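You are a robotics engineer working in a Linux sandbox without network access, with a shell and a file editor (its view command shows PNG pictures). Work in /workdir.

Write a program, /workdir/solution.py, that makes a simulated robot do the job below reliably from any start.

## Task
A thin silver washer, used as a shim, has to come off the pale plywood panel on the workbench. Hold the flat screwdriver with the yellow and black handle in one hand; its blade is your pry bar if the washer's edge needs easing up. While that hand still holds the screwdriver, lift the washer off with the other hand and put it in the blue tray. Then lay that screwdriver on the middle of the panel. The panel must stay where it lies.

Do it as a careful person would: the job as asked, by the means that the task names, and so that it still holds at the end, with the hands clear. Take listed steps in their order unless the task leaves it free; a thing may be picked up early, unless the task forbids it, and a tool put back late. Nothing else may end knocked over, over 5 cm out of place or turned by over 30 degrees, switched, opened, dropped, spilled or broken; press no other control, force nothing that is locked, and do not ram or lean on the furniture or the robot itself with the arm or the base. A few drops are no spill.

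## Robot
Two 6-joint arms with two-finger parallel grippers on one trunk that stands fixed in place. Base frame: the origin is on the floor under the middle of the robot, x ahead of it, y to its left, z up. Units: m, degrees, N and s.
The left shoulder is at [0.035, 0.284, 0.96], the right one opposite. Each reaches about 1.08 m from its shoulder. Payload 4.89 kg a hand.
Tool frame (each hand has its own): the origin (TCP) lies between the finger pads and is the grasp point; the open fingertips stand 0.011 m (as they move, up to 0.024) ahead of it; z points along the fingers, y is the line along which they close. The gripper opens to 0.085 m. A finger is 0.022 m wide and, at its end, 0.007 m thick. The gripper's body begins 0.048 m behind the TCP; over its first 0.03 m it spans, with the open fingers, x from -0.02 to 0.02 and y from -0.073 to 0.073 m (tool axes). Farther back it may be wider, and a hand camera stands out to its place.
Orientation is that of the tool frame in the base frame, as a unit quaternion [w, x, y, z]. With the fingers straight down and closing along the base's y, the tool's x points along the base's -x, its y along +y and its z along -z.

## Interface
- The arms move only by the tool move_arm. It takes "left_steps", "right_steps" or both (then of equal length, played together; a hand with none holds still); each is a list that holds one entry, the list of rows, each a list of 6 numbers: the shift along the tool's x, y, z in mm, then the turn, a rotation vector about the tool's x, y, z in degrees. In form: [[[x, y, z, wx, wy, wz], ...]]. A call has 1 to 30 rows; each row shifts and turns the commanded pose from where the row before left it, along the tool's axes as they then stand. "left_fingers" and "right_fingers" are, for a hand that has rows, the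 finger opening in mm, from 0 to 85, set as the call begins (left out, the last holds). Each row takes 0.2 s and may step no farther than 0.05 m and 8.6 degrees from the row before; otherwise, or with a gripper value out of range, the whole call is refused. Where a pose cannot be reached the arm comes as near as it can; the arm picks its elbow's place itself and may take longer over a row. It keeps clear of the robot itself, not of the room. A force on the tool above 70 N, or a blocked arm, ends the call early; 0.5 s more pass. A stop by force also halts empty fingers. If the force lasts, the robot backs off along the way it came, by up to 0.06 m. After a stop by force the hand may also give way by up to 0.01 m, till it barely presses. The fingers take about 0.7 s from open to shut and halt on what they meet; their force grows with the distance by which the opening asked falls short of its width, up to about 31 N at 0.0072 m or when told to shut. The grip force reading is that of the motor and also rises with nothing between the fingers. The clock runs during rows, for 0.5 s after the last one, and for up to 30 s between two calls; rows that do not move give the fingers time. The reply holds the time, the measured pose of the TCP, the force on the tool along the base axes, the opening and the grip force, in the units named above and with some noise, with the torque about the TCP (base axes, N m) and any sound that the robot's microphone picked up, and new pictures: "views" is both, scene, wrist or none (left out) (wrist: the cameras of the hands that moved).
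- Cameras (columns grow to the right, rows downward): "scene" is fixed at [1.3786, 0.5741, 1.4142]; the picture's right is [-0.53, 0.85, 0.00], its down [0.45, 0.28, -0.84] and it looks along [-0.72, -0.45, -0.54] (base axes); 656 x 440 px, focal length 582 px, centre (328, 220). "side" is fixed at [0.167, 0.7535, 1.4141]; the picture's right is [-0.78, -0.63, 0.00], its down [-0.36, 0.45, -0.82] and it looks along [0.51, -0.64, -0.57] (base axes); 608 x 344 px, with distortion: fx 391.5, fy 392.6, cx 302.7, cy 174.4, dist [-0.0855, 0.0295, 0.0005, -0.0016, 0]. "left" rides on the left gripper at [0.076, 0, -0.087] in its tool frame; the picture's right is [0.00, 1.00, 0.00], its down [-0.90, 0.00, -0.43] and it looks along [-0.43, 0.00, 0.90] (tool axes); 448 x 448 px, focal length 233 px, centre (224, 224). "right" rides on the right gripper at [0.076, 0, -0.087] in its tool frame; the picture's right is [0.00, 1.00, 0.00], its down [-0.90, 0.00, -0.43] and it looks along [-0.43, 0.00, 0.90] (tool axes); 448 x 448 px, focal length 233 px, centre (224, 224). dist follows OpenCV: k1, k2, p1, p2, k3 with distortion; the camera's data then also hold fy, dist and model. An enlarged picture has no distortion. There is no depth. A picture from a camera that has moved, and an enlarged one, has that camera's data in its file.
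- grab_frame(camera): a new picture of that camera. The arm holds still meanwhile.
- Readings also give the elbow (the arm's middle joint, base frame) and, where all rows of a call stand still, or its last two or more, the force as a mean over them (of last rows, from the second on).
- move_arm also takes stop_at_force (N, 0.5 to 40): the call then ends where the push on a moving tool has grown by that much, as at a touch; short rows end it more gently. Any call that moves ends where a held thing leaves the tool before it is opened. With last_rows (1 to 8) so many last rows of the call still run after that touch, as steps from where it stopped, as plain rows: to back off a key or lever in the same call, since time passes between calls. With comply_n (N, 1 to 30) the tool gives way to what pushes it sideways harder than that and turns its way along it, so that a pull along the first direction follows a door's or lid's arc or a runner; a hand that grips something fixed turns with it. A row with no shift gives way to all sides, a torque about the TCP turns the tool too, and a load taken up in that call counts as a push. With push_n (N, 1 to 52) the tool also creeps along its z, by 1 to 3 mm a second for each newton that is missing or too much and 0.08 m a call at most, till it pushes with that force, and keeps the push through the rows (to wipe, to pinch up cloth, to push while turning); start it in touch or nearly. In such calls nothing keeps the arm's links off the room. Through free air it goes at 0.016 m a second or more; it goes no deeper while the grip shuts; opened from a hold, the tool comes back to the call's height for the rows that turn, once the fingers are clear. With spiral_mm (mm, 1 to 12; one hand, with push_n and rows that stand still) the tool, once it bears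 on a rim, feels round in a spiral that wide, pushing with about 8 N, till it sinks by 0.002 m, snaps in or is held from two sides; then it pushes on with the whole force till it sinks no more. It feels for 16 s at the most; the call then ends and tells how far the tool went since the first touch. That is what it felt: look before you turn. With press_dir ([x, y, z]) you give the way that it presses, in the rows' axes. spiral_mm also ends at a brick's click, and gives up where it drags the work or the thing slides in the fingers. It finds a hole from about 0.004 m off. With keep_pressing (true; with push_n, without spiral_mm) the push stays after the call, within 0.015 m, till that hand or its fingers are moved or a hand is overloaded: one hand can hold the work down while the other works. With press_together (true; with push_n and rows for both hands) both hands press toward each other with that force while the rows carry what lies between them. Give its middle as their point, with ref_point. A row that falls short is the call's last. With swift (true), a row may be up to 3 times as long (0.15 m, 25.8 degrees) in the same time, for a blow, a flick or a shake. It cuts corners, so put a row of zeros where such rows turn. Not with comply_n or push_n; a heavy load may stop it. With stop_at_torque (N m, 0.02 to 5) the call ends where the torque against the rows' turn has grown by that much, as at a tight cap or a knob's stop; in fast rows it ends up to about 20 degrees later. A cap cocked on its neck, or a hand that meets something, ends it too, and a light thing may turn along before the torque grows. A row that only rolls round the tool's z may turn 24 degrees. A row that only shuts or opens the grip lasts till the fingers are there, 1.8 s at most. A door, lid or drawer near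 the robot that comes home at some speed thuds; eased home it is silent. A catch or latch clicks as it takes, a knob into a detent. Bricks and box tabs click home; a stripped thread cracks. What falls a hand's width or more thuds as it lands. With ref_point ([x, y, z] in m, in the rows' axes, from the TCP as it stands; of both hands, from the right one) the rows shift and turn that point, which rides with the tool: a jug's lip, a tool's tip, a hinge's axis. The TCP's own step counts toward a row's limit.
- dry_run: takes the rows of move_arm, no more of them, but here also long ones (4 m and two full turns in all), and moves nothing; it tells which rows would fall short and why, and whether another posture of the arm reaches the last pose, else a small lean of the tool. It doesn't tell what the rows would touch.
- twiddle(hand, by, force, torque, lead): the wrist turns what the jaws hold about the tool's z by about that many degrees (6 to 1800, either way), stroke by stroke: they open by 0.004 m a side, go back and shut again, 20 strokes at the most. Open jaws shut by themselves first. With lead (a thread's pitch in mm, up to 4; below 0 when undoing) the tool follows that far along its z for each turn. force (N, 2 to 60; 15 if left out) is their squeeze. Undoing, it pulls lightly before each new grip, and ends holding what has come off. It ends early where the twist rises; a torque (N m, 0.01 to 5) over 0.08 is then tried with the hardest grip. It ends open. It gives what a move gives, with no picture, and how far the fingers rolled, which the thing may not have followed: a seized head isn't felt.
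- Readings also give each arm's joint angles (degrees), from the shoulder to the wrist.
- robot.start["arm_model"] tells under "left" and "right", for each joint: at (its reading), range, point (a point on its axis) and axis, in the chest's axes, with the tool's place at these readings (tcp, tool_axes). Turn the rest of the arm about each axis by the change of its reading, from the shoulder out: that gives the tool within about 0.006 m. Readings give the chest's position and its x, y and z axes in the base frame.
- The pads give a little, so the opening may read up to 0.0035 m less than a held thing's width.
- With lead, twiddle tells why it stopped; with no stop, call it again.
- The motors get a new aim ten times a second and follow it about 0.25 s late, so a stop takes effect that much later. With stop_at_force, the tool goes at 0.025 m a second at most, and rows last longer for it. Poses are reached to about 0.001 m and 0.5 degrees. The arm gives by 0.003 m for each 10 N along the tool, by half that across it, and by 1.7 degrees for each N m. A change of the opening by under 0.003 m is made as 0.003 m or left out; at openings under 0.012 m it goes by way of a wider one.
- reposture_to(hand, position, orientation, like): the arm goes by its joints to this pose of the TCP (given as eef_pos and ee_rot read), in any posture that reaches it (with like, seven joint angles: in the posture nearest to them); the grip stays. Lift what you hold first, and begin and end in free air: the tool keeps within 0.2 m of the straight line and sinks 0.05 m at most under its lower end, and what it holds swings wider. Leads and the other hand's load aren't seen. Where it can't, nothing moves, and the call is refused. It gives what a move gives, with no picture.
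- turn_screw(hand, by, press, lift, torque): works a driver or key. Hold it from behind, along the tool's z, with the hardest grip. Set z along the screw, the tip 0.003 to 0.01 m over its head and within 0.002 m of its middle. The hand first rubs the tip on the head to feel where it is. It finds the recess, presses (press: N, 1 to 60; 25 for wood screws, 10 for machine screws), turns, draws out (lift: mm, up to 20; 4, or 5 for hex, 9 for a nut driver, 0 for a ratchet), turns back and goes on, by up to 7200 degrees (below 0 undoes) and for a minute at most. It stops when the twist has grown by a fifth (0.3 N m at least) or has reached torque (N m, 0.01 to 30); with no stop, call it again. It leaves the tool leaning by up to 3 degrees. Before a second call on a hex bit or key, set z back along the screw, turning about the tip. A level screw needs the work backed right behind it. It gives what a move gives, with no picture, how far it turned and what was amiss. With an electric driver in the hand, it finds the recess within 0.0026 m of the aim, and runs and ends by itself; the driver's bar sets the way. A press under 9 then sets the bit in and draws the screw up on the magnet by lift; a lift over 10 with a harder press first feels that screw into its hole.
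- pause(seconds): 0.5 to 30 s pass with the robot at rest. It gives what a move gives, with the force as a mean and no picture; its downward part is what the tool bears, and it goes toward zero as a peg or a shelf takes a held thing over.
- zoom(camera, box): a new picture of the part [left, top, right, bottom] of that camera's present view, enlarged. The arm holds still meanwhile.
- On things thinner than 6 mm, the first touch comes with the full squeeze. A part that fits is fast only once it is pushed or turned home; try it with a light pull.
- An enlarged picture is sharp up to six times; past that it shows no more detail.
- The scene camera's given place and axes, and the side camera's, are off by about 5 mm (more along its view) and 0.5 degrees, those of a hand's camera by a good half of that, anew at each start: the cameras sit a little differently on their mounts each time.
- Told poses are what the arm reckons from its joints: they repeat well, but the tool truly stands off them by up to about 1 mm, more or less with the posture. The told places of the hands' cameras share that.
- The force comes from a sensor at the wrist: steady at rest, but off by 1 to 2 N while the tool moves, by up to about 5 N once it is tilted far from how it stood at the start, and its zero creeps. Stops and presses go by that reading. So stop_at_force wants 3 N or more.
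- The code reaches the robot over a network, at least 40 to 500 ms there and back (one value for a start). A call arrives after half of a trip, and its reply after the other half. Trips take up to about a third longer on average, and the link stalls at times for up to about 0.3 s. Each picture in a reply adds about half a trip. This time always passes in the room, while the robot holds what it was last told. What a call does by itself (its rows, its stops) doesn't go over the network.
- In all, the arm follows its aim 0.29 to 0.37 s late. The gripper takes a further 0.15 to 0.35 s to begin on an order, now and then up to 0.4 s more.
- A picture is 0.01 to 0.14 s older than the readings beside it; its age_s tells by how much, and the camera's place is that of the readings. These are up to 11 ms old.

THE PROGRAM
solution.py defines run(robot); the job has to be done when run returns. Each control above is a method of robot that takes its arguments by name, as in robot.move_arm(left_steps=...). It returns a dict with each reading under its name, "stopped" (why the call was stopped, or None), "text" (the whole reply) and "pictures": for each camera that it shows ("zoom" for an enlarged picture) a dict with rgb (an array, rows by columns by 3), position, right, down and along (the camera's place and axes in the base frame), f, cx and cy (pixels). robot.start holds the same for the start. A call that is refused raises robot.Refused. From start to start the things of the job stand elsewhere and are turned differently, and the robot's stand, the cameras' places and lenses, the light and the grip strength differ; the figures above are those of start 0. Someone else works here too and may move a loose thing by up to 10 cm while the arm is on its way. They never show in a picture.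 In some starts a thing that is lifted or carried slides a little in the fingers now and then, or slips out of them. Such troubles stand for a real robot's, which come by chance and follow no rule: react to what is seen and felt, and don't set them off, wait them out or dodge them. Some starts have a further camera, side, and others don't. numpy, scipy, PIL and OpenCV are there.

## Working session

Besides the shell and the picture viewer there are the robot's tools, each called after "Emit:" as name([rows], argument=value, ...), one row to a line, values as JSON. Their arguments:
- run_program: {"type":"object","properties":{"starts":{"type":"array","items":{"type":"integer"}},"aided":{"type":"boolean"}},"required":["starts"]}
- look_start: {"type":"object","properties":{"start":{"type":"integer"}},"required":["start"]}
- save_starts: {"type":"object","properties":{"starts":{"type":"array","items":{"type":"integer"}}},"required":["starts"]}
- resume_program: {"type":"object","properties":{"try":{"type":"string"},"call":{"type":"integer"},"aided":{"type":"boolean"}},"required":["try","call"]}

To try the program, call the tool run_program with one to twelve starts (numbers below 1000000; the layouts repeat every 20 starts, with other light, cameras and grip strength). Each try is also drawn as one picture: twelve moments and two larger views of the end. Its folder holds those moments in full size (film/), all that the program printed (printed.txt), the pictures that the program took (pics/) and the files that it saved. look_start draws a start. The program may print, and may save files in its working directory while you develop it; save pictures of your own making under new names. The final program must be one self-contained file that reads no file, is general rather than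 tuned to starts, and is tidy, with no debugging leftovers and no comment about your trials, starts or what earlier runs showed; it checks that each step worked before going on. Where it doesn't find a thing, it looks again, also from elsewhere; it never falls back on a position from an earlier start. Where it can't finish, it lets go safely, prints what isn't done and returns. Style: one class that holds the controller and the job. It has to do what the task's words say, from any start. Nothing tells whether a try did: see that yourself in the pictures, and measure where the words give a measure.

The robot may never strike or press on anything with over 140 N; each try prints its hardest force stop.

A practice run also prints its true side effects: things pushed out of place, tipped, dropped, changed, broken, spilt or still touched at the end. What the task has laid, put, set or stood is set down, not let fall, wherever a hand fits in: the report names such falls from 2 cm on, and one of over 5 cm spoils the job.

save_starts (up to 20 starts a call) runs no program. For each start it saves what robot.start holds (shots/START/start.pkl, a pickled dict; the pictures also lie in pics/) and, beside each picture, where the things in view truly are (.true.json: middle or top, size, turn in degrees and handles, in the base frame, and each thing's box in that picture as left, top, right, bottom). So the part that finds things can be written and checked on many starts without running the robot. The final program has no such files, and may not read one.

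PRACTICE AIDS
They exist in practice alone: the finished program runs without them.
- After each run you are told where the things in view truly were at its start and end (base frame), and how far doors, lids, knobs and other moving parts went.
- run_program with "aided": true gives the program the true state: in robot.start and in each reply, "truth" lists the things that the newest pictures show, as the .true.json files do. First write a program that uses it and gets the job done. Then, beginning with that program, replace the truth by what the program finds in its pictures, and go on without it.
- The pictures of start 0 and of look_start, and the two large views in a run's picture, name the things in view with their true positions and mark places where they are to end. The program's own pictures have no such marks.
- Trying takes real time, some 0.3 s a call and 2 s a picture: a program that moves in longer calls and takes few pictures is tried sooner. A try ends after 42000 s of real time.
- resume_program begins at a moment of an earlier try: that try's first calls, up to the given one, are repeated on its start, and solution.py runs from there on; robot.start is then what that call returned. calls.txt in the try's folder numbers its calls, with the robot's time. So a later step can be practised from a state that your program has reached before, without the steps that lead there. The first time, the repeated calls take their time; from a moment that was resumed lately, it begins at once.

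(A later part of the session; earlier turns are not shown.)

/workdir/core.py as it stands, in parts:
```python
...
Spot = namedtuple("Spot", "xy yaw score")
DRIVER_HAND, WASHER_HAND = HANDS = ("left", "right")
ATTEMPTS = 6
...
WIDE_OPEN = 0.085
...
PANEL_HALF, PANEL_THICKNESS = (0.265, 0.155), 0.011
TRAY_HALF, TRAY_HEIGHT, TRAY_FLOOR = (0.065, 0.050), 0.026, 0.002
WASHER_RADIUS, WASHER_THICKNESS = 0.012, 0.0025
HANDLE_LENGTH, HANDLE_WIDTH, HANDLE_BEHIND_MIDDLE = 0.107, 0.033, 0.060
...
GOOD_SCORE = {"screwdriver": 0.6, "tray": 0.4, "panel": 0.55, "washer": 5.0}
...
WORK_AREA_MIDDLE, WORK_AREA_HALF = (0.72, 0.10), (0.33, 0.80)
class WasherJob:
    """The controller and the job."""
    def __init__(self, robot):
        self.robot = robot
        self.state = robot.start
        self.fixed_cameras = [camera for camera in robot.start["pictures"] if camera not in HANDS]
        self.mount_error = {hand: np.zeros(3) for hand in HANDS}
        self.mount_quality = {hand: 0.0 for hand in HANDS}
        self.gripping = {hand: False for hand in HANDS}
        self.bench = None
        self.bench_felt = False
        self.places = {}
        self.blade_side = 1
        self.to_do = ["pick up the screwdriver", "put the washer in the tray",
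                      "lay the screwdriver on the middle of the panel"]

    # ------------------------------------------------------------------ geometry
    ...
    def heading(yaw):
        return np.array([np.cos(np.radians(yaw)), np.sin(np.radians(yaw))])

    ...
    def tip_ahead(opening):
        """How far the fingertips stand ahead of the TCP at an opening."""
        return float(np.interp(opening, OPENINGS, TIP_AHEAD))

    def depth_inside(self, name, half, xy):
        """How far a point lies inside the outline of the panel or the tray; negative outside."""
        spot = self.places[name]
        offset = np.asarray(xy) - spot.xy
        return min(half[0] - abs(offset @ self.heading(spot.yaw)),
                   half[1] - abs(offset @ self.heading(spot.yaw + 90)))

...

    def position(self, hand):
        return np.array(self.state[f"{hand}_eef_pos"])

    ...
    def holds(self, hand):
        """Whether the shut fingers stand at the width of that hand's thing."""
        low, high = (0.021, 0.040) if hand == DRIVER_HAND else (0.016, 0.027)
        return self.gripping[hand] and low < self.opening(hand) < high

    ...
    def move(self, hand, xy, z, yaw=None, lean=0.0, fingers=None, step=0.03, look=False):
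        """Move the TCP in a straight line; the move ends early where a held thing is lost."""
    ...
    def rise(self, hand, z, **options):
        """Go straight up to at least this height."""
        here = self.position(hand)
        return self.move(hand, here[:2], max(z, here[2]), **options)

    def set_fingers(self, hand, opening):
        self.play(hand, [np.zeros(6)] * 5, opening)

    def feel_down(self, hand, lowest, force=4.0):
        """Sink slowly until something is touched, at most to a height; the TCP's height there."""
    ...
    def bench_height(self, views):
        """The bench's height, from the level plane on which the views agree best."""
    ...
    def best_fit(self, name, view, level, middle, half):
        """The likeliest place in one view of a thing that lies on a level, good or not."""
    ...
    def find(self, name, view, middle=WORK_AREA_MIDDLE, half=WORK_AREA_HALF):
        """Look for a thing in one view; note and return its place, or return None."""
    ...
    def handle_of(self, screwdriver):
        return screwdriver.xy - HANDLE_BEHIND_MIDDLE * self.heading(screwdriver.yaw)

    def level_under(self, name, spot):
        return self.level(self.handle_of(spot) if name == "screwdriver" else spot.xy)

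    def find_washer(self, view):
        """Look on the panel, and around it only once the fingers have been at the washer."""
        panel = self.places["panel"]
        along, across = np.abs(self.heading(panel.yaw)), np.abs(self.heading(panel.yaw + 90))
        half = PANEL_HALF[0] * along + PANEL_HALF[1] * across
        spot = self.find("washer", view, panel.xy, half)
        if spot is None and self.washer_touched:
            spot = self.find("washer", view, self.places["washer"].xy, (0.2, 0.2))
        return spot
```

```bash
cd /workdir; python3 - <<'E'
s=open('core.py').read()
s=s[:s.index('    def find_washer(self, view):')]
s=s.replace("""        self.blade_side = 1
""","""        self.washer_touched = False
        self.blade_yaw_in_hand = 0.0
""")
s+='''    def scan(self, name, view):
        """Look for a thing wherever it may be; the washer is sought off the panel only once handled."""
        if name != "washer":
            return self.find(name, view)
        panel = self.places["panel"]
        half = (PANEL_HALF[0] * np.abs(self.heading(panel.yaw))
                + PANEL_HALF[1] * np.abs(self.heading(panel.yaw + 90)))
        spot = self.find(name, view, panel.xy, half)
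        if spot is None and name in self.places:
            spot = self.find(name, view, self.places[name].xy, (0.2, 0.2))
        return spot

    def lookout(self, hand, xy):
        """A view of a place from high up, with the hand drawn back and leaning toward it."""
        base = self.arm_base(hand)
        offset = xy - (0.10, 0.0) - base
        offset *= min(1.0, 0.78 / np.linalg.norm(offset))
        if self.position(hand)[2] < self.bench + 0.10:
            self.rise(hand, self.bench + 0.12)
        return self.move(hand, base + offset, self.bench + 0.35, yaw=0.0, lean=10.0,
                         fingers=None if self.holds(hand) else WIDE_OPEN, look=True)

    def search(self, name, hand):
        """Look for a thing from one place after another, and last with the fixed cameras."""
        known = self.places.get(name) or (self.places["panel"] if name == "washer" else None)
        middle = known.xy if known else np.array([WORK_AREA_MIDDLE[0], self.arm_base(hand)[1] / 2])
        for shift in ((0, 0), (0.10, 0), (0, 0.2), (0, -0.2)):
            view = self.lookout(hand, middle + shift)
            if view and self.scan(name, view):
                return
        if not any(self.scan(name, self.look(camera)) for camera in self.fixed_cameras):
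            raise RuntimeError(f"the {name} was not found")

    # ------------------------------------------------------------------ gripping and setting down

    def grasp_pose(self, name, hand):
        """Where and at what yaw to grip a thing, and the height of what it lies on."""
        spot = self.places[name]
        level = self.level_under(name, spot)
        if name == "screwdriver":
            yaw = self.yaw(hand) + (spot.yaw - self.yaw(hand) + 90) % 180 - 90
            return self.handle_of(spot), yaw - 180 * np.sign(yaw) * (abs(yaw) > 120), level

        def fingers_fit(yaw):
            return all(self.level(spot.xy + x * self.heading(yaw) + y * self.heading(yaw + 90)) == level
                       for x in (-0.011, 0.011) for y in (-0.029, -0.015, 0.015, 0.029))

        return spot.xy, next(filter(fingers_fit, sorted(range(-90, 90, 5), key=abs)), 0), level

    def close_in(self, name, hand, opening, clearance):
        """Bring the fingers just over a thing, looking at it on the way; False if it is lost to sight."""
        low = clearance + self.tip_ahead(opening)
        for height, fingers, half, tolerance in ((0.11, WIDE_OPEN, 0.13, 0.02), (low, opening, 0.03, 0.008)):
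            for _ in range(4):
                xy, yaw, level = self.grasp_pose(name, hand)
                view = self.move(hand, xy, level + height, yaw, fingers=fingers, look=True)
                if not self.find(name, view, self.places[name].xy, (half, half)):
                    return False
                new_xy, new_yaw, level = self.grasp_pose(name, hand)
                if np.linalg.norm(new_xy - xy) < tolerance and abs(new_yaw - yaw) < 15:
                    break
            else:
                return False
        self.move(hand, new_xy, level + low - 0.004, new_yaw)
        return True

    def touch_down(self, name, hand, opening):
        """Sink the fingertips onto the surface beside a thing; False if they meet something else."""
        level = self.level_under(name, self.places[name])
        tip = self.tip_ahead(opening)
        error = self.feel_down(hand, level + tip - 0.025) - tip - level
        if not -0.022 < error < (0.014 if self.bench_felt else 0.02):
            return False
        if not self.bench_felt or name == "washer":
            self.bench += error
            self.bench_felt = True
        return True

    def set_down(self, hand):
        """Lower a held thing until it rests, let go of it and lift the hand off."""
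        self.feel_down(hand, self.bench + 0.012)
        self.release(hand)

    def release(self, hand):
        self.set_fingers(hand, self.opening(hand) + 0.014)
        self.rise(hand, self.position(hand)[2] + 0.04, step=0.015)

    # ------------------------------------------------------------------ the job

    def survey(self):
        """Find the bench's height and the panel, the tray and the screwdriver."""
        views = [self.view(camera, picture) for camera, picture in self.state["pictures"].items()]
        self.bench = self.bench_height(views)
        for name, hand in (("screwdriver", DRIVER_HAND), ("panel", WASHER_HAND), ("tray", WASHER_HAND)):
            spot = max((self.best_fit(name, view, self.bench, WORK_AREA_MIDDLE, WORK_AREA_HALF)
                        for view in views), key=lambda fit: fit.score)
            if spot.score > GOOD_SCORE[name]:
                self.places[name] = spot
            else:
                self.search(name, hand)
        near_views = [view for camera, view in zip(self.robot.start["pictures"], views) if camera in HANDS]
        near_views.append(self.lookout(DRIVER_HAND, self.places["screwdriver"].xy))
        near_views.append(self.lookout(WASHER_HAND, self.places["panel"].xy - (0.0, 0.05)))
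        self.bench = self.bench_height(near_views)
        self.scan("panel", near_views[-1])
        self.scan("screwdriver", near_views[-2])

    def pick_screwdriver(self):
        hand, opening = DRIVER_HAND, 0.050
        if not (self.close_in("screwdriver", hand, opening, clearance=0.046)
                and self.touch_down("screwdriver", hand, opening)):
            return False
        grip_height = self.position(hand)[2] + 0.005
        self.rise(hand, grip_height)
        self.set_fingers(hand, 0)
        if self.holds(hand):
            self.rise(hand, self.carry_height(), step=0.01)
        self.blade_yaw_in_hand = 180.0 * round((self.places["screwdriver"].yaw - self.yaw(hand)) / 180)
        return self.holds(hand)

    def carry_height(self):
        """Height of the TCP that keeps the carried screwdriver low, yet clear of the panel."""
        return self.bench + PANEL_THICKNESS + 0.052

    def blade_direction(self):
        """Along the panel and away from the holding arm."""
        return self.places["panel"].yaw % 180 - 180

    def carry_screwdriver(self, grip_xy):
        """Carry the screwdriver to a place and turn it there to lie along the panel."""
        hand = DRIVER_HAND
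        yaw = (self.blade_direction() - self.blade_yaw_in_hand + 180) % 360 - 180
        for goal_yaw in (self.yaw(hand), yaw):
            if self.holds(hand):
                self.move(hand, grip_xy, self.carry_height(), goal_yaw, step=0.015)

    def lost_from(self, hand, name):
        """Note that a thing has left the fingers here, and open them."""
        here = self.position(hand)
        if self.gripping[hand]:
            self.places[name] = self.places[name]._replace(xy=here[:2])
            if name == "screwdriver":
                yaw = self.yaw(hand) + self.blade_yaw_in_hand
                self.places[name] = Spot(here[:2] + HANDLE_BEHIND_MIDDLE * self.heading(yaw), yaw, 0.0)
            self.release(hand)

    def hold_screwdriver(self, wait_beside_panel=True):
        """Make sure that the screwdriver is in hand, picking it up wherever it lies."""
        hand = DRIVER_HAND
        for attempt in range(ATTEMPTS):
            if self.holds(hand):
                return
            if attempt or self.gripping[hand]:
                self.lost_from(hand, "screwdriver")
                self.search("screwdriver", hand)
            if self.pick_screwdriver() and wait_beside_panel:
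                self.carry_screwdriver(self.places["panel"].xy + (-0.03, PANEL_HALF[0] + 0.25))
        if not self.holds(hand):
            raise RuntimeError("the screwdriver could not be gripped")

    def pinch_washer(self):
        """Pinch the washer by its rim, fingertips on the surface, and lift it clear of the tray's rim."""
        hand, opening = WASHER_HAND, 0.038
        if not (self.close_in("washer", hand, opening, clearance=0.018)
                and self.touch_down("washer", hand, opening)):
            return False
        self.set_fingers(hand, 0)
        if self.holds(hand) and self.holds(DRIVER_HAND):
            self.rise(hand, self.over_tray(), step=0.005)
        if self.holds(hand) and not self.holds(DRIVER_HAND):
            self.set_down(hand)
        return self.holds(hand)

    def over_tray(self):
        return self.bench + TRAY_HEIGHT + 0.012 + self.tip_ahead(2 * WASHER_RADIUS)

    def put_in_tray(self):
        """Set the washer on the tray's floor; the wrist keeps back from whatever stands behind."""
        hand, lean, back = WASHER_HAND, 8.0, (0.012, 0.0)
        floor = self.bench + TRAY_FLOOR + self.tip_ahead(2 * WASHER_RADIUS)
        for _ in range(ATTEMPTS):
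            self.hold_screwdriver()
            if not self.holds(hand):
                return
            aim = self.places["tray"].xy
            view = self.move(hand, aim - back, self.over_tray(), 0.0, lean, step=0.015, look=True)
            if not self.holds(hand):
                return
            if not (self.find("tray", view, aim, (0.15, 0.15))
                    or any(self.scan("tray", self.look(camera)) for camera in self.fixed_cameras)):
                self.search("tray", hand)
            elif np.linalg.norm(self.places["tray"].xy - aim) < 0.01:
                on_floor = self.feel_down(hand, floor - 0.01) < floor + 0.008
                if not self.holds(hand):
                    return
                if on_floor and self.holds(DRIVER_HAND):
                    self.places["washer"] = self.places["washer"]._replace(xy=self.position(hand)[:2])
                    self.release(hand)
                    return
                self.rise(hand, self.over_tray(), lean=lean, step=0.005)
        raise RuntimeError("the tray's floor could not be reached")

    def washer_in_tray(self):
        """Look for the washer, first from just above where it was left; True if it lies in the tray."""
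        hand = WASHER_HAND
        self.lost_from(hand, "washer")
        if "washer" in self.places:
            xy = self.position(hand)[:2]
            view = self.rise(hand, self.bench + 0.13, lean=8.0, fingers=WIDE_OPEN, look=True)
            self.find("tray", view, self.places["tray"].xy, (0.03, 0.03))
            found = self.find("washer", view, xy, (0.08, 0.08))
        else:
            view = self.look(hand)
            self.scan("tray", view)
            found = self.scan("washer", view)
        if not found:
            self.search("washer", hand)
        return self.depth_inside("tray", TRAY_HALF, self.places["washer"].xy) > 0.008

    def move_washer(self):
        for _ in range(ATTEMPTS):
            if self.washer_in_tray():
                return
            self.hold_screwdriver()
            if self.pinch_washer():
                self.put_in_tray()
        if not self.washer_in_tray():
            raise RuntimeError("the washer could not be brought into the tray")

    def lay_screwdriver(self):
        hand = DRIVER_HAND
        self.scan("panel", self.lookout(WASHER_HAND, self.places["panel"].xy - (0.0, 0.05)))
        middle = self.places["panel"].xy
        self.move(WASHER_HAND, middle - (0.18, 0.35), self.bench + 0.35, yaw=0.0)
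        grip_xy = middle - HANDLE_BEHIND_MIDDLE * self.heading(self.blade_direction())
        for _ in range(ATTEMPTS):
            self.hold_screwdriver(wait_beside_panel=False)
            self.carry_screwdriver(grip_xy)
            if not self.holds(hand):
                continue
            self.set_down(hand)
            view = self.rise(hand, self.bench + 0.14, fingers=WIDE_OPEN, look=True)
            if not self.find("screwdriver", view, middle, (0.12, 0.12)):
                self.search("screwdriver", hand)
            if np.linalg.norm(self.places["screwdriver"].xy - middle) < 0.015:
                return
        raise RuntimeError("the screwdriver could not be brought to the middle of the panel")

    def clear_hands(self):
        """Set down whatever is still held and lift both hands well off the bench."""
        for hand in HANDS:
            try:
                if self.gripping[hand]:
                    self.set_down(hand)
                self.rise(hand, self.bench + 0.20)
            except (RuntimeError, self.robot.Refused) as problem:
                print(f"The {hand} hand could not be cleared: {problem}")

    def run(self):
        steps = [("find the things", self.survey),
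                 ("pick up the screwdriver", self.hold_screwdriver),
                 ("put the washer in the tray", self.move_washer),
                 ("lay the screwdriver on the middle of the panel", self.lay_screwdriver)]
        try:
            while steps:
                steps[0][1]()
                print(f"Done: {steps.pop(0)[0]}")
        except (RuntimeError, self.robot.Refused) as problem:
            print(f"Stopped: {problem}. Not done: {'; '.join(name for name, _ in steps)}")
        self.clear_hands()


def run(robot):
    WasherJob(robot).run()
'''
s=s.replace('''        self.to_do = ["pick up the screwdriver", "put the washer in the tray",
                      "lay the screwdriver on the middle of the panel"]
''','').replace("        self.washer_touched = False\n","")
s=s.replace('''    def position(self, hand):
''','''    def arm_base(self, hand):
        """Where the arm's first axis stands, seen from above."""
        start = self.robot.start
        point = np.array(start["arm_model"][hand]["point"][0])
        return (start["chest position"] + point @ np.array(start["chest axes"]))[:2]

    def position(self, hand):
''')
open('core.py','w').write(s)
E
cat > hooks.py <<'E'


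# ---------------- development hooks
import time as _t
_TRUTH = {}
def _note(st):
    for t in st.get("truth") or []:
        if t["name"] == "parts tray" and t["centre"][1] > 0.1: continue
        _TRUTH[t["name"]] = t
_NAMES = {"screwdriver": "flat screwdriver", "tray": "parts tray", "panel": "plywood back blank", "washer": "washer"}
_play, _fit, _look, _bh = WasherJob.play, WasherJob.best_fit, WasherJob.look, WasherJob.bench_height
def play(self, hand, rows, fingers=None, **o):
    _play(self, hand, rows, fingers, **o); t = self.state; _note(t)
    extra = [l for l in t["text"].split("\n") if not l.startswith(("time", "left_", "right_", "chest", "left joints", "right joints", "truth"))]
    print(f"{t['time']:6.1f} {hand:5} n={len(rows):2} f={fingers} {t[hand+'_eef_pos']} yaw={self.yaw(hand):.0f} F={t[hand+'_ft_force']} wL={t['left_grip_width']} wR={t['right_grip_width']} {'TOUCH' if 'stop_at_force' in o else ''} {(t['stopped'] or '')[:110]} {str(extra)[:300] if extra and not t['stopped'] else ''}")
def look(self, camera):
    v = _look(self, camera); _note(self.state); print("   look", camera); return v
def fit(self, name, view, level, middle, half):
    s = _fit(self, name, view, level, middle, half); t = _TRUTH.get(_NAMES[name]); e = ""
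    if t:
        m = 360 if name == "screwdriver" else 180
        e = f"err {((s.xy - t['centre'][:2]) * 1000).round(1)} dyaw {(s.yaw - t['yaw'] - (90 if name == 'panel' else 0) + m / 2) % m - m / 2:.1f} truth {t['centre']} tilt {t['tilt']}"
    print(f"      fit {name} camz={view['position'][2]:.3f} lev={level:.4f} half={half[0]:.2f} {s.xy.round(4)} yaw={s.yaw:.1f} score={s.score:.2f} {e}")
    return s
def bh(self, views):
    z = _bh(self, views); print("      bench", round(z, 4), {h: ((self.mount_error[h] * 1000).round(1).tolist(), round(float(self.mount_quality[h]), 2)) for h in HANDS}); return z
WasherJob.play, WasherJob.best_fit, WasherJob.look, WasherJob.bench_height = play, fit, look, bh
def run(robot):
    _TRUTH.clear(); _note(robot.start)
    j = WasherJob(robot); j.run(); print("bench", j.bench)
E
cat core.py hooks.py > solution.py; python3 -c "import solution"
```

```text
(no output)
```

Emit:
run_program(starts=[1,4], aided=true)

```text
start 1: the program ran to its end; ended at 113 s after 42 calls; force stops 0; side effects: none; picture: runs/003_start1/film.png
truly, at the start (base frame, m): flat screwdriver middle [0.76, 0.482, 0.765], turned -14.0 degrees; washer middle [0.863, -0.201, 0.762], turned -138.0 degrees; parts tray middle [0.814, -0.366, 0.763], turned 161.0 degrees; plywood back blank middle [0.81, -0.015, 0.755], turned 0.0 degrees; spray bottle trigger middle [0.923, -0.35, 0.975], turned to -0.0 degrees (shut 0.0, open 20.0); spray bottle middle [0.96, -0.35, 0.885], turned 0.0 degrees
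truly, at the end (base frame, m): flat screwdriver middle [0.808, -0.02, 0.776], turned -90.0 degrees; washer middle [0.805, -0.361, 0.755], turned -135.0 degrees; parts tray middle [0.814, -0.366, 0.763], turned 161.0 degrees; plywood back blank middle [0.81, -0.015, 0.755], turned 0.0 degrees; spray bottle trigger middle [0.923, -0.35, 0.975], turned to -0.0 degrees (shut 0.0, open 20.0); castor middle [0.961, 0.272, 0.776], turned 80.0 degrees; spares drawer middle [0.835, 0.09, 0.625], slid to 0.0 (shut 0.0, open 0.36); third swivel hood of the base middle [0.987, 0.278, 0.776], turned to -0.0 degrees (shut 0.0, open 360.0); third twin wheel of the base middle [1.006, 0.282, 0.776], turned to 0.0 degrees (shut 0.0, open 360.0); castor middle [1.081, 0.258, 0.776], turned 100.0 degrees; fourth swivel hood of the base middle [1.103, 0.274, 0.776], turned to -0.0 degrees (shut 0.0, open 360.0); spray bottle middle [0.96, -0.35, 0.885], turned 0.0 degrees; long screw middle [0.953, 0.398, 0.759], turned 27.0 degrees; fourth twin wheel of the base middle [1.12, 0.284, 0.776], turned to 0.0 degrees (shut 0.0, open 360.0); long screw middle [0.997, 0.398, 0.759], turned 74.0 degrees
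truly, parts that move: spray bottle trigger turns from 0 (shut) to 20 (open) degrees: -0 at the start, -0 to -0 on the way, -0 at the end; tool drawer slides from 0 (shut) to 360 (open) mm: 0 at the start, 0 to 0 on the way, 0 at the end; third swivel hood of the base turns from 0 (shut) to 360 (open) degrees: -0 at the start, -0 to -0 on the way, -0 at the end; third twin wheel of the base turns from 0 (shut) to 360 (open) degrees: 0 at the start, 0 to 0 on the way, 0 at the end; spares drawer slides from 0 (shut) to 360 (open) mm: 0 at the start, 0 to 0 on the way, 0 at the end; fourth swivel hood of the base turns from 0 (shut) to 360 (open) degrees: -0 at the start, -0 to -0 on the way, -0 at the end; fourth twin wheel of the base turns from 0 (shut) to 360 (open) degrees: 0 at the start, 0 to 0 on the way, 0 at the end
 [-3.3  0.7] dyaw 0.0 truth [0.814, -0.366, 0.763] tilt 0
  77.8 right n=24 f=None [0.7998, -0.3608, 0.7789] yaw=0 F=[1.0, 0.2, 0.3] wL=0.0331 wR=0.0232 TOUCH stopped in row 20 (right hand): the force on the tool changed by as much as was asked; the commanded pose now  
  80.1 right n= 5 f=0.0372 [0.7998, -0.3607, 0.7789] yaw=0 F=[0.7, 0.2, 0.0] wL=0.0331 wR=0.0373   
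  81.5 right n= 3 f=None [0.7993, -0.3605, 0.8192] yaw=0 F=[0.6, 0.0, 0.1] wL=0.0331 wR=0.0373   
  83.4 right n= 5 f=0.085 [0.7993, -0.3608, 0.88] yaw=0 F=[1.0, 0.1, -0.9] wL=0.0331 wR=0.0848   
      fit tray camz=0.950 lev=0.7501 half=0.03 [ 0.8107 -0.3653] yaw=161.0 score=0.96 err [-3.3  0.7] dyaw 0.0 truth [0.814, -0.366, 0.763] tilt 0
      fit washer camz=0.950 lev=0.7521 half=0.08 [ 0.8043 -0.3605] yaw=0.0 score=33.28 err [-0.7  0.5] dyaw -45.0 truth [0.805, -0.361, 0.755] tilt 0
Done: put the washer in the tray
  87.7 right n=15 f=0.085 [0.7076, -0.0646, 1.1001] yaw=-0 F=[1.0, 0.0, -0.4] wL=0.0331 wR=0.0848   
      fit panel camz=1.167 lev=0.7501 half=0.33 [ 0.808  -0.0147] yaw=90.0 score=0.86 err [-2.   0.3] dyaw 0.0 truth [0.81, -0.015, 0.755] tilt 90
  91.1 right n=11 f=None [0.6279, -0.365, 1.101] yaw=0 F=[0.3, -0.1, -0.1] wL=0.0331 wR=0.0848   
  98.0 left  n=30 f=None [0.8075, 0.0586, 0.8132] yaw=-90 F=[-0.3, 0.3, -0.9] wL=0.0331 wR=0.0848   
  99.1 left  n= 1 f=None [0.8089, 0.0462, 0.8129] yaw=-90 F=[-0.3, 0.6, -0.9] wL=0.0331 wR=0.0848   
 100.2 left  n= 1 f=None [0.8082, 0.0446, 0.8132] yaw=-90 F=[-0.1, 0.1, -0.7] wL=0.0331 wR=0.0848   
 104.0 left  n=26 f=None [0.8082, 0.045, 0.7877] yaw=-90 F=[0.1, 0.7, 1.5] wL=0.0331 wR=0.0848 TOUCH stopped in row 16 (left hand): the force on the tool changed by as much as was asked; the commanded pose now l 
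 106.3 left  n= 5 f=0.047099999999999996 [0.8082, 0.045, 0.7877] yaw=-90 F=[0.4, 0.2, 0.7] wL=0.0472 wR=0.0848   
 107.8 left  n= 3 f=None [0.8079, 0.045, 0.8277] yaw=-90 F=[0.2, 0.1, -0.5] wL=0.0472 wR=0.0848   
 109.6 left  n= 5 f=0.085 [0.8079, 0.045, 0.8895] yaw=-90 F=[0.0, -0.2, 0.3] wL=0.0851 wR=0.0848   
      fit screwdriver camz=0.973 lev=0.7611 half=0.12 [ 0.8093 -0.0147] yaw=270.0 score=0.87 err [1.3 5.3] dyaw 0.0 truth [0.808, -0.02, 0.776] tilt 0
Done: lay the screwdriver on the middle of the panel
 112.0 left  n= 3 f=None [0.8078, 0.0449, 0.9503] yaw=-90 F=[0.4, -0.9, -0.6] wL=0.0851 wR=0.0848   
 113.0 right n= 1 f=None [0.6281, -0.3646, 1.1008] yaw=0 F=[0.7, 0.5, 0.3] wL=0.0851 wR=0.0848   
bench 0.7501444444444444

start 4: the program ran to its end; ended at 146 s after 61 calls; force stops 0; side effects: none; picture: runs/003_start4/film.png
truly, at the start (base frame, m): flat screwdriver middle [0.679, 0.454, 0.765], turned -104.0 degrees; washer middle [0.764, 0.13, 0.762], turned -7.0 degrees; parts tray middle [0.675, -0.353, 0.763], turned 0.0 degrees; plywood back blank middle [0.76, -0.015, 0.755], turned 0.0 degrees; long screw middle [0.903, 0.398, 0.759], turned 27.0 degrees; spray bottle trigger middle [0.873, -0.35, 0.975], turned to -0.0 degrees (shut 0.0, open 20.0); castor middle [0.911, 0.272, 0.776], turned 80.0 degrees; long screw middle [0.914, 0.438, 0.759], turned 121.0 degrees; short screw middle [0.905, 0.48, 0.759], turned -50.0 degrees; parts tray middle [0.925, 0.44, 0.763], turned 90.0 degrees; third swivel hood of the base middle [0.937, 0.278, 0.776], turned to -0.0 degrees (shut 0.0, open 360.0); long screw middle [0.947, 0.398, 0.759], turned 74.0 degrees; long screw middle [0.95, 0.444, 0.759], turned 168.0 degrees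; third twin wheel of the base middle [0.956, 0.282, 0.776], turned to 0.0 degrees (shut 0.0, open 360.0); short screw middle [0.939, 0.477, 0.759], turned -3.0 degrees
truly, at the end (base frame, m): flat screwdriver middle [0.757, -0.015, 0.776], turned -91.0 degrees; washer middle [0.666, -0.348, 0.755], turned -12.0 degrees; parts tray middle [0.675, -0.353, 0.763], turned -1.0 degrees; plywood back blank middle [0.76, -0.015, 0.755], turned 0.0 degrees; spray bottle trigger middle [0.873, -0.35, 0.975], turned to -0.0 degrees (shut 0.0, open 20.0); castor middle [0.911, 0.272, 0.776], turned 80.0 degrees; spares drawer middle [0.785, 0.09, 0.625], slid to 0.0 (shut 0.0, open 0.36); third swivel hood of the base middle [0.937, 0.278, 0.776], turned to -0.0 degrees (shut 0.0, open 360.0); third twin wheel of the base middle [0.956, 0.282, 0.776], turned to 0.0 degrees (shut 0.0, open 360.0); castor middle [1.031, 0.258, 0.776], turned 100.0 degrees; fourth swivel hood of the base middle [1.053, 0.274, 0.776], turned to -0.0 degrees (shut 0.0, open 360.0); spray bottle middle [0.91, -0.35, 0.885], turned 0.0 degrees; long screw middle [0.903, 0.398, 0.759], turned 27.0 degrees; fourth twin wheel of the base middle [1.07, 0.284, 0.776], turned to 0.0 degrees (shut 0.0, open 360.0)
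truly, parts that move: spray bottle trigger turns from 0 (shut) to 20 (open) degrees: -0 at the start, -0 to -0 on the way, -0 at the end; third swivel hood of the base turns from 0 (shut) to 360 (open) degrees: -0 at the start, -0 to -0 on the way, -0 at the end; third twin wheel of the base turns from 0 (shut) to 360 (open) degrees: 0 at the start, 0 to 0 on the way, 0 at the end; fourth swivel hood of the base turns from 0 (shut) to 360 (open) degrees: -0 at the start, -0 to -0 on the way, -0 at the end; fourth twin wheel of the base turns from 0 (shut) to 360 (open) degrees: 0 at the start, 0 to 0 on the way, 0 at the end; spares drawer slides from 0 (shut) to 360 (open) mm: 0 at the start, 0 to 0 on the way, 0 at the end
  -0.3] dyaw -1.0 truth [0.675, -0.353, 0.763] tilt 0
 111.1 right n=23 f=None [0.6616, -0.3478, 0.7793] yaw=-0 F=[-0.4, 0.1, 1.6] wL=0.0336 wR=0.0237 TOUCH stopped in row 18 (right hand): the force on the tool changed by as much as was asked; the commanded pose now  
 113.3 right n= 5 f=0.0377 [0.6616, -0.3478, 0.7793] yaw=-0 F=[0.0, -0.1, 0.4] wL=0.0336 wR=0.0371   
 114.7 right n= 3 f=None [0.6607, -0.3483, 0.8198] yaw=-0 F=[-0.1, -0.3, 0.0] wL=0.0336 wR=0.0376   
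 117.1 right n= 5 f=0.085 [0.6611, -0.3474, 0.8799] yaw=-0 F=[-0.2, 0.3, 0.1] wL=0.0336 wR=0.0851   
      fit tray camz=0.956 lev=0.7503 half=0.03 [ 0.672  -0.3533] yaw=0.0 score=0.98 err [-3.  -0.3] dyaw 1.0 truth [0.675, -0.353, 0.763] tilt 0
      fit washer camz=0.956 lev=0.7523 half=0.08 [ 0.6657 -0.3473] yaw=0.0 score=24.51 err [-0.3  0.7] dyaw 12.0 truth [0.666, -0.348, 0.755] tilt 0
Done: put the washer in the tray
 121.1 right n=14 f=0.085 [0.6562, -0.0633, 1.1] yaw=0 F=[-0.1, -0.3, 0.3] wL=0.0336 wR=0.0851   
      fit panel camz=1.172 lev=0.7503 half=0.33 [ 0.7573 -0.0147] yaw=90.0 score=0.87 err [-2.7  0.3] dyaw 0.0 truth [0.76, -0.015, 0.755] tilt 90
 124.3 right n=11 f=None [0.5766, -0.3656, 1.1015] yaw=-0 F=[0.0, 0.1, 0.5] wL=0.0336 wR=0.0851   
 131.1 left  n=30 f=None [0.7557, 0.06, 0.8129] yaw=90 F=[-0.1, 1.2, -0.7] wL=0.0336 wR=0.0851   
 132.1 left  n= 1 f=None [0.7571, 0.0447, 0.8127] yaw=90 F=[-0.4, 0.8, -0.8] wL=0.0336 wR=0.0851   
 133.1 left  n= 1 f=None [0.7579, 0.0455, 0.8143] yaw=90 F=[-0.2, 0.4, -1.1] wL=0.0336 wR=0.0851   
 136.8 left  n=26 f=None [0.7574, 0.0454, 0.7876] yaw=90 F=[-0.2, -0.2, 0.0] wL=0.0336 wR=0.0851 TOUCH stopped in row 15 (left hand): the force on the tool changed by as much as was asked; the commanded pose now l 
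 139.1 left  n= 5 f=0.047599999999999996 [0.7573, 0.0454, 0.7876] yaw=90 F=[-0.2, 0.0, -0.5] wL=0.0472 wR=0.0851   
 140.5 left  n= 3 f=None [0.7577, 0.0453, 0.8278] yaw=90 F=[-0.2, 0.0, -0.8] wL=0.0477 wR=0.0851   
 142.4 left  n= 5 f=0.085 [0.757, 0.0453, 0.8902] yaw=90 F=[0.3, 0.1, -0.3] wL=0.0851 wR=0.0851   
      fit screwdriver camz=0.975 lev=0.7613 half=0.12 [ 0.7587 -0.0137] yaw=270.0 score=0.84 err [1.7 1.3] dyaw 1.0 truth [0.757, -0.015, 0.776] tilt 0
Done: lay the screwdriver on the middle of the panel
 144.6 left  n= 3 f=None [0.7571, 0.0455, 0.95] yaw=90 F=[0.3, 0.5, -0.5] wL=0.0851 wR=0.0851   
 145.6 right n= 1 f=None [0.5768, -0.3653, 1.1014] yaw=-0 F=[0.1, -0.2, -0.1] wL=0.0851 wR=0.0851   
bench 0.7503444444444445
```

```bash
cd /workdir; ls runs; cut -c1-190 runs/003_start4/printed.txt | head -110
```

```text
002_start0
003_start1
003_start4
      bench 0.7525 {'left': ([-1.1, -2.5, 2.3], 0.82), 'right': ([1.4, 4.0, -0.7], 0.81)}
      fit screwdriver camz=1.673 lev=0.7525 half=0.33 [0.6884 0.4527] yaw=257.0 score=0.91 err [ 9.4 -1.3] dyaw 1.0 truth [0.679, 0.454, 0.765] tilt 0
      fit screwdriver camz=1.163 lev=0.7525 half=0.33 [0.72 0.1 ] yaw=0.0 score=0.00 err [  41. -354.] dyaw 104.0 truth [0.679, 0.454, 0.765] tilt 0
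      fit screwdriver camz=1.075 lev=0.7525 half=0.33 [0.672 0.456] yaw=254.0 score=0.87 err [-7.  2.] dyaw -2.0 truth [0.679, 0.454, 0.765] tilt 0
      fit screwdriver camz=1.940 lev=0.7525 half=0.33 [0.692 0.452] yaw=259.0 score=0.64 err [13. -2.] dyaw 3.0 truth [0.679, 0.454, 0.765] tilt 0
      fit panel camz=1.673 lev=0.7525 half=0.33 [ 0.7653 -0.02  ] yaw=90.5 score=0.90 err [ 5.3 -5. ] dyaw 0.5 truth [0.76, -0.015, 0.755] tilt 90
      fit panel camz=1.163 lev=0.7525 half=0.33 [ 0.7547 -0.0147] yaw=90.0 score=0.72 err [-5.3  0.3] dyaw 0.0 truth [0.76, -0.015, 0.755] tilt 90
      fit panel camz=1.075 lev=0.7525 half=0.33 [0.752  0.5347] yaw=90.0 score=0.31 err [ -8.  549.7] dyaw 0.0 truth [0.76, -0.015, 0.755] tilt 90
      fit panel camz=1.940 lev=0.7525 half=0.33 [ 0.76   -0.0147] yaw=90.0 score=0.89 err [0.  0.3] dyaw 0.0 truth [0.76, -0.015, 0.755] tilt 90
      fit tray camz=1.673 lev=0.7525 half=0.33 [ 0.6827 -0.356 ] yaw=3.0 score=0.84 err [ 7.7 -3. ] dyaw 3.0 truth [0.675, -0.353, 0.763] tilt 0
      fit tray camz=1.163 lev=0.7525 half=0.33 [ 0.6707 -0.348 ] yaw=-1.0 score=0.98 err [-4.3  5. ] dyaw -1.0 truth [0.675, -0.353, 0.763] tilt 0
      fit tray camz=1.075 lev=0.7525 half=0.33 [0.8347 0.1813] yaw=155.0 score=0.24 err [159.7 534.3] dyaw -25.0 truth [0.675, -0.353, 0.763] tilt 0
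      fit tray camz=1.940 lev=0.7525 half=0.33 [ 0.676 -0.352] yaw=-1.0 score=0.88 err [1. 1.] dyaw -1.0 truth [0.675, -0.353, 0.763] tilt 0
   6.2 left  n= 7 f=0.085 [0.5882, 0.4529, 1.1025] yaw=-0 F=[0.2, -0.4, 0.6] wL=0.0851 wR=0.0851   
   8.3 right n= 6 f=0.085 [0.6651, -0.07, 1.1024] yaw=-0 F=[0.0, -0.1, 0.0] wL=0.0851 wR=0.0851   
      bench 0.7525 {'left': ([-1.1, -2.5, 2.3], 0.82), 'right': ([1.4, 4.0, -0.7], 0.81)}
      fit panel camz=1.175 lev=0.7525 half=0.33 [ 0.7573 -0.0147] yaw=90.0 score=0.84 err [-2.7  0.3] dyaw 0.0 truth [0.76, -0.015, 0.755] tilt 90
      fit screwdriver camz=1.172 lev=0.7635 half=0.33 [0.6653 0.456 ] yaw=254.0 score=0.85 err [-13.7   2. ] dyaw -2.0 truth [0.679, 0.454, 0.765] tilt 0
      fit screwdriver camz=1.172 lev=0.7525 half=0.03 [0.6707 0.4573] yaw=254.0 score=0.87 err [-8.3  3.3] dyaw -2.0 truth [0.679, 0.454, 0.765] tilt 0
Done: find the things
  13.6 left  n=13 f=0.085 [0.6886, 0.516, 0.8632] yaw=74 F=[-0.6, 0.3, 0.0] wL=0.0851 wR=0.0851   
      fit screwdriver camz=0.947 lev=0.7525 half=0.13 [0.6787 0.4547] yaw=256.0 score=0.82 err [-0.3  0.7] dyaw 0.0 truth [0.679, 0.454, 0.765] tilt 0
  16.0 left  n= 4 f=0.05 [0.6924, 0.5126, 0.8189] yaw=76 F=[0.1, 0.2, 0.2] wL=0.0504 wR=0.0851   
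      fit screwdriver camz=0.903 lev=0.7525 half=0.03 [0.68   0.4533] yaw=256.0 score=0.77 err [ 1.  -0.7] dyaw 0.0 truth [0.679, 0.454, 0.765] tilt 0
  17.4 left  n= 1 f=None [0.6952, 0.5116, 0.8163] yaw=76 F=[0.1, 0.2, 0.8] wL=0.0504 wR=0.0851   
  23.0 left  n=30 f=None [0.6953, 0.5122, 0.771] yaw=76 F=[-0.1, 0.2, 0.8] wL=0.0504 wR=0.0851 TOUCH stopped in row 25 (left hand): the force on the tool changed by as much as was asked; the
  23.9 left  n= 1 f=None [0.6951, 0.5121, 0.7759] yaw=76 F=[0.4, 0.2, 0.5] wL=0.0504 wR=0.0851   
  26.3 left  n= 5 f=0 [0.695, 0.5122, 0.776] yaw=76 F=[0.6, 0.3, 0.2] wL=0.0339 wR=0.0851   
  27.9 left  n= 4 f=None [0.695, 0.5118, 0.8135] yaw=76 F=[0.3, 0.0, -1.3] wL=0.0339 wR=0.0851   
  29.3 left  n= 3 f=None [0.7278, 0.5002, 0.8129] yaw=76 F=[0.3, 0.8, -1.0] wL=0.0339 wR=0.0851   
  30.5 left  n= 2 f=None [0.7278, 0.5004, 0.8134] yaw=90 F=[0.0, 0.6, -1.1] wL=0.0339 wR=0.0851   
Done: pick up the screwdriver
   look right
      fit tray camz=1.175 lev=0.7503 half=0.33 [ 0.6733 -0.348 ] yaw=-1.0 score=0.93 err [-1.7  5. ] dyaw -1.0 truth [0.675, -0.353, 0.763] tilt 0
      fit washer camz=1.175 lev=0.7613 half=0.16 [0.7623 0.1303] yaw=0.0 score=12.16 err [-1.7  0.3] dyaw 7.0 truth [0.764, 0.13, 0.762] tilt 0
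  35.4 right n=13 f=0.085 [0.7618, 0.1306, 0.8714] yaw=0 F=[0.2, 0.2, 0.5] wL=0.0336 wR=0.0851   
      fit washer camz=0.959 lev=0.7613 half=0.13 [0.7623 0.1303] yaw=0.0 score=23.21 err [-1.7  0.3] dyaw 7.0 truth [0.764, 0.13, 0.762] tilt 0
  38.0 right n= 5 f=0.038 [0.7626, 0.1313, 0.8023] yaw=0 F=[0.1, 0.1, 0.2] wL=0.0336 wR=0.0376   
      fit washer camz=0.890 lev=0.7613 half=0.03 [0.7623 0.1303] yaw=0.0 score=14.70 err [-1.7  0.3] dyaw 7.0 truth [0.764, 0.13, 0.762] tilt 0
  39.1 right n= 1 f=None [0.7621, 0.1299, 0.7971] yaw=-0 F=[0.0, 0.2, 0.5] wL=0.0336 wR=0.0376   
  41.9 right n=20 f=None [0.7623, 0.1297, 0.784] yaw=-0 F=[0.0, -0.1, 1.2] wL=0.0336 wR=0.0376 TOUCH stopped in row 10 (right hand): the force on the tool changed by as much as was asked; th
  44.4 right n= 5 f=0 [0.762, 0.1299, 0.7853] yaw=-0 F=[0.3, 0.1, 3.8] wL=0.0336 wR=0.0237   
  45.5 right n= 6 f=None [0.7621, 0.1296, 0.7944] yaw=-0 F=[0.1, 0.0, 0.1] wL=0.0336 wR=0.0  stopped in row 3 (right hand): the held thing left the tool; the commanded pose is now the measur
  47.7 right n= 5 f=0.014 [0.7621, 0.1296, 0.7943] yaw=-0 F=[0.2, 0.0, 0.3] wL=0.0336 wR=0.0141   
  49.0 right n= 3 f=None [0.7621, 0.1297, 0.8339] yaw=-0 F=[0.2, -0.1, -0.4] wL=0.0336 wR=0.0141   
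  51.2 right n= 4 f=0.085 [0.7622, 0.1295, 0.8805] yaw=-0 F=[-0.1, 0.2, -0.1] wL=0.0336 wR=0.0851   
      fit tray camz=0.956 lev=0.7504 half=0.03 [ 0.6733 -0.348 ] yaw=0.0 score=0.00 err [-1.7  5. ] dyaw 0.0 truth [0.675, -0.353, 0.763] tilt 0
      fit washer camz=0.956 lev=0.7614 half=0.08 [0.7631 0.1207] yaw=0.0 score=20.20 err [-1.9 -0.3] dyaw 8.0 truth [0.765, 0.121, 0.762] tilt 0
  53.2 right n= 4 f=0.085 [0.763, 0.1208, 0.8719] yaw=-0 F=[0.1, 0.2, 0.6] wL=0.0336 wR=0.0851   
      fit washer camz=0.958 lev=0.7614 half=0.13 [0.7631 0.1207] yaw=0.0 score=22.22 err [-1.9 -0.3] dyaw 8.0 truth [0.765, 0.121, 0.762] tilt 0
  55.8 right n= 5 f=0.038 [0.7625, 0.1207, 0.8017] yaw=0 F=[0.2, -0.2, 0.6] wL=0.0336 wR=0.0376   
      fit washer camz=0.889 lev=0.7614 half=0.03 [0.7631 0.1207] yaw=0.0 score=15.61 err [-1.9 -0.3] dyaw 8.0 truth [0.765, 0.121, 0.762] tilt 0
  56.9 right n= 1 f=None [0.7631, 0.1203, 0.7982] yaw=-0 F=[0.3, 0.2, 0.4] wL=0.0336 wR=0.0376   
  59.6 right n=20 f=None [0.7634, 0.1205, 0.7838] yaw=-0 F=[-0.9, 0.3, 3.6] wL=0.0336 wR=0.0376 TOUCH stopped in row 10 (right hand): the force on the tool changed by as much as was asked; t
  62.0 right n= 5 f=0 [0.7634, 0.1205, 0.7855] yaw=-0 F=[-0.6, -0.4, 4.2] wL=0.0336 wR=0.0237   
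  63.1 right n= 6 f=None [0.7635, 0.1208, 0.7932] yaw=-0 F=[0.0, -0.2, 0.2] wL=0.0336 wR=0.0  stopped in row 3 (right hand): the held thing left the tool; the commanded pose is now the measu
  65.2 right n= 5 f=0.014 [0.7636, 0.1207, 0.7932] yaw=-0 F=[-0.2, -0.1, 0.0] wL=0.0336 wR=0.0141   
  66.6 right n= 3 f=None [0.7633, 0.1208, 0.8328] yaw=-0 F=[0.3, -0.3, 0.0] wL=0.0336 wR=0.0141   
  68.8 right n= 4 f=0.085 [0.7635, 0.1203, 0.8808] yaw=-0 F=[0.1, 0.3, 0.0] wL=0.0336 wR=0.0851   
      fit tray camz=0.956 lev=0.7502 half=0.03 [ 0.6733 -0.348 ] yaw=0.0 score=0.00 err [-1.7  5. ] dyaw 0.0 truth [0.675, -0.353, 0.763] tilt 0
      fit washer camz=0.956 lev=0.7612 half=0.08 [0.7633 0.1218] yaw=0.0 score=20.82 err [-1.7 -0.2] dyaw 9.0 truth [0.765, 0.122, 0.762] tilt 0
  70.8 right n= 4 f=0.085 [0.7632, 0.1219, 0.871] yaw=-0 F=[0.1, 0.2, 0.6] wL=0.0336 wR=0.0851   
      fit washer camz=0.958 lev=0.7612 half=0.13 [0.7633 0.1218] yaw=0.0 score=21.65 err [-1.7 -0.2] dyaw 9.0 truth [0.765, 0.122, 0.762] tilt 0
  73.3 right n= 5 f=0.038 [0.7629, 0.1219, 0.8019] yaw=0 F=[0.3, 0.1, 0.3] wL=0.0336 wR=0.0376   
      fit washer camz=0.889 lev=0.7612 half=0.03 [0.7633 0.1218] yaw=0.0 score=14.67 err [-1.7 -0.2] dyaw 9.0 truth [0.765, 0.122, 0.762] tilt 0
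  74.6 right n= 1 f=None [0.7635, 0.1221, 0.7978] yaw=-0 F=[0.3, 0.1, 0.1] wL=0.0336 wR=0.0376   
  77.1 right n=20 f=None [0.7634, 0.1224, 0.7839] yaw=-0 F=[-0.7, -0.3, 1.8] wL=0.0336 wR=0.0376 TOUCH stopped in row 9 (right hand): the force on the tool changed by as much as was asked; t
  79.2 right n= 5 f=0 [0.7638, 0.1217, 0.7875] yaw=-0 F=[-0.5, -0.1, 2.7] wL=0.0336 wR=0.0  stopped in row 3 (right hand): the held thing left the tool; the commanded pose is now the measure
  81.4 right n= 5 f=0.014 [0.7638, 0.1218, 0.7878] yaw=-0 F=[-0.2, -0.1, 1.3] wL=0.0336 wR=0.0141   
  82.7 right n= 3 f=None [0.7642, 0.1219, 0.8269] yaw=-0 F=[0.0, 0.0, -0.3] wL=0.0336 wR=0.0141   
  85.0 right n= 4 f=0.085 [0.7637, 0.1215, 0.8811] yaw=-0 F=[-0.2, 0.0, 0.5] wL=0.0336 wR=0.0851   
      fit tray camz=0.956 lev=0.7503 half=0.03 [ 0.6733 -0.348 ] yaw=0.0 score=0.00 err [-1.7  5. ] dyaw 0.0 truth [0.675, -0.353, 0.763] tilt 0
      fit washer camz=0.956 lev=0.7613 half=0.08 [0.7652 0.1349] yaw=0.0 score=20.81 err [-0.8 -0.1] dyaw 10.0 truth [0.766, 0.135, 0.762] tilt 0
  86.9 right n= 4 f=0.085 [0.7651, 0.1349, 0.8708] yaw=-0 F=[0.1, -0.2, 0.2] wL=0.0336 wR=0.0851   
      fit washer camz=0.958 lev=0.7613 half=0.13 [0.7652 0.1349] yaw=0.0 score=23.12 err [-0.8 -0.1] dyaw 10.0 truth [0.766, 0.135, 0.762] tilt 0
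  90.0 right n= 5 f=0.038 [0.7655, 0.1351, 0.8022] yaw=0 F=[0.2, -0.1, 0.4] wL=0.0336 wR=0.0381   
      fit washer camz=0.889 lev=0.7613 half=0.03 [0.7652 0.1349] yaw=0.0 score=15.96 err [-0.8 -0.1] dyaw 10.0 truth [0.766, 0.135, 0.762] tilt 0
  91.1 right n= 1 f=None [0.7655, 0.1352, 0.7978] yaw=-0 F=[-0.1, -0.2, 0.5] wL=0.0336 wR=0.0381   
  93.8 right n=20 f=None [0.7653, 0.1349, 0.7839] yaw=-0 F=[0.2, -0.2, 0.5] wL=0.0336 wR=0.0381 TOUCH stopped in row 10 (right hand): the force on the tool changed by as much as was asked; t
  96.1 right n= 5 f=0 [0.7655, 0.135, 0.785] yaw=-0 F=[-0.3, -0.2, 2.5] wL=0.0336 wR=0.0237   
  98.1 right n= 6 f=None [0.7654, 0.1352, 0.8109] yaw=-0 F=[0.0, 0.0, -0.2] wL=0.0336 wR=0.0237   
 104.9 right n=30 f=None [0.6721, -0.3044, 0.8105] yaw=-0 F=[-0.5, 0.2, 0.1] wL=0.0336 wR=0.0237   
 106.7 right n= 5 f=None [0.6613, -0.3478, 0.8121] yaw=-0 F=[-0.1, 0.0, 0.0] wL=0.0336 wR=0.0237   
      fit tray camz=0.888 lev=0.7503 half=0.15 [ 0.672  -0.3533] yaw=-1.0 score=0.61 err [-3.  -0.3] dyaw -1.0 truth [0.675, -0.353, 0.763] tilt 0
 111.1 right n=23 f=None [0.6616, -0.3478, 0.7793] yaw=-0 F=[-0.4, 0.1, 1.6] wL=0.0336 wR=0.0237 TOUCH stopped in row 18 (right hand): the force on the tool changed by as much as was asked; 
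 113.3 right n= 5 f=0.0377 [0.6616, -0.3478, 0.7793] yaw=-0 F=[0.0, -0.1, 0.4] wL=0.0336 wR=0.0371   
 114.7 right n= 3 f=None [0.6607, -0.3483, 0.8198] yaw=-0 F=[-0.1, -0.3, 0.0] wL=0.0336 wR=0.0376   
 117.1 right n= 5 f=0.085 [0.6611, -0.3474, 0.8799] yaw=-0 F=[-0.2, 0.3, 0.1] wL=0.0336 wR=0.0851   
      fit tray camz=0.956 lev=0.7503 half=0.03 [ 0.672  -0.3533] yaw=0.0 score=0.98 err [-3.  -0.3] dyaw 1.0 truth [0.675, -0.353, 0.763] tilt 0
      fit washer camz=0.956 lev=0.7523 half=0.08 [ 0.6657 -0.3473] yaw=0.0 score=24.51 err [-0.3  0.7] dyaw 12.0 truth [0.666, -0.348, 0.755] tilt 0
Done: put the washer in the tray
 121.1 right n=14 f=0.085 [0.6562, -0.0633, 1.1] yaw=0 F=[-0.1, -0.3, 0.3] wL=0.0336 wR=0.0851   
      fit panel camz=1.172 lev=0.7503 half=0.33 [ 0.7573 -0.0147] yaw=90.0 score=0.87 err [-2.7  0.3] dyaw 0.0 truth [0.76, -0.015, 0.755] tilt 90
 124.3 right n=11 f=None [0.5766, -0.3656, 1.1015] yaw=-0 F=[0.0, 0.1, 0.5] wL=0.0336 wR=0.0851   
 131.1 left  n=30 f=None [0.7557, 0.06, 0.8129] yaw=90 F=[-0.1, 1.2, -0.7] wL=0.0336 wR=0.0851   
 132.1 left  n= 1 f=None [0.7571, 0.0447, 0.8127] yaw=90 F=[-0.4, 0.8, -0.8] wL=0.0336 wR=0.0851   
 133.1 left  n= 1 f=None [0.7579, 0.0455, 0.8143] yaw=90 F=[-0.2, 0.4, -1.1] wL=0.0336 wR=0.0851   
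 136.8 left  n=26 f=None [0.7574, 0.0454, 0.7876] yaw=90 F=[-0.2, -0.2, 0.0] wL=0.0336 wR=0.0851 TOUCH stopped in row 15 (left hand): the force on the tool changed by as much as was asked; t
 139.1 left  n= 5 f=0.047599999999999996 [0.7573, 0.0454, 0.7876] yaw=90 F=[-0.2, 0.0, -0.5] wL=0.0472 wR=0.0851   
 140.5 left  n= 3 f=None [0.7577, 0.0453, 0.8278] yaw=90 F=[-0.2, 0.0, -0.8] wL=0.0477 wR=0.0851   
 142.4 left  n= 5 f=0.085 [0.757, 0.0453, 0.8902] yaw=90 F=[0.3, 0.1, -0.3] wL=0.0851 wR=0.0851   
      fit screwdriver camz=0.975 lev=0.7613 half=0.12 [ 0.7587 -0.0137] yaw=270.0 score=0.84 err [1.7 1.3] dyaw 1.0 truth [0.757, -0.015, 0.776] tilt 0
Done: lay the screwdriver on the middle of the panel
 144.6 left  n= 3 f=None [0.7571, 0.0455, 0.95] yaw=90 F=[0.3, 0.5, -0.5] wL=0.0851 wR=0.0851   
 145.6 right n= 1 f=None [0.5768, -0.3653, 1.1014] yaw=-0 F=[0.1, -0.2, -0.1] wL=0.0851 wR=0.0851   
bench 0.7503444444444445
```

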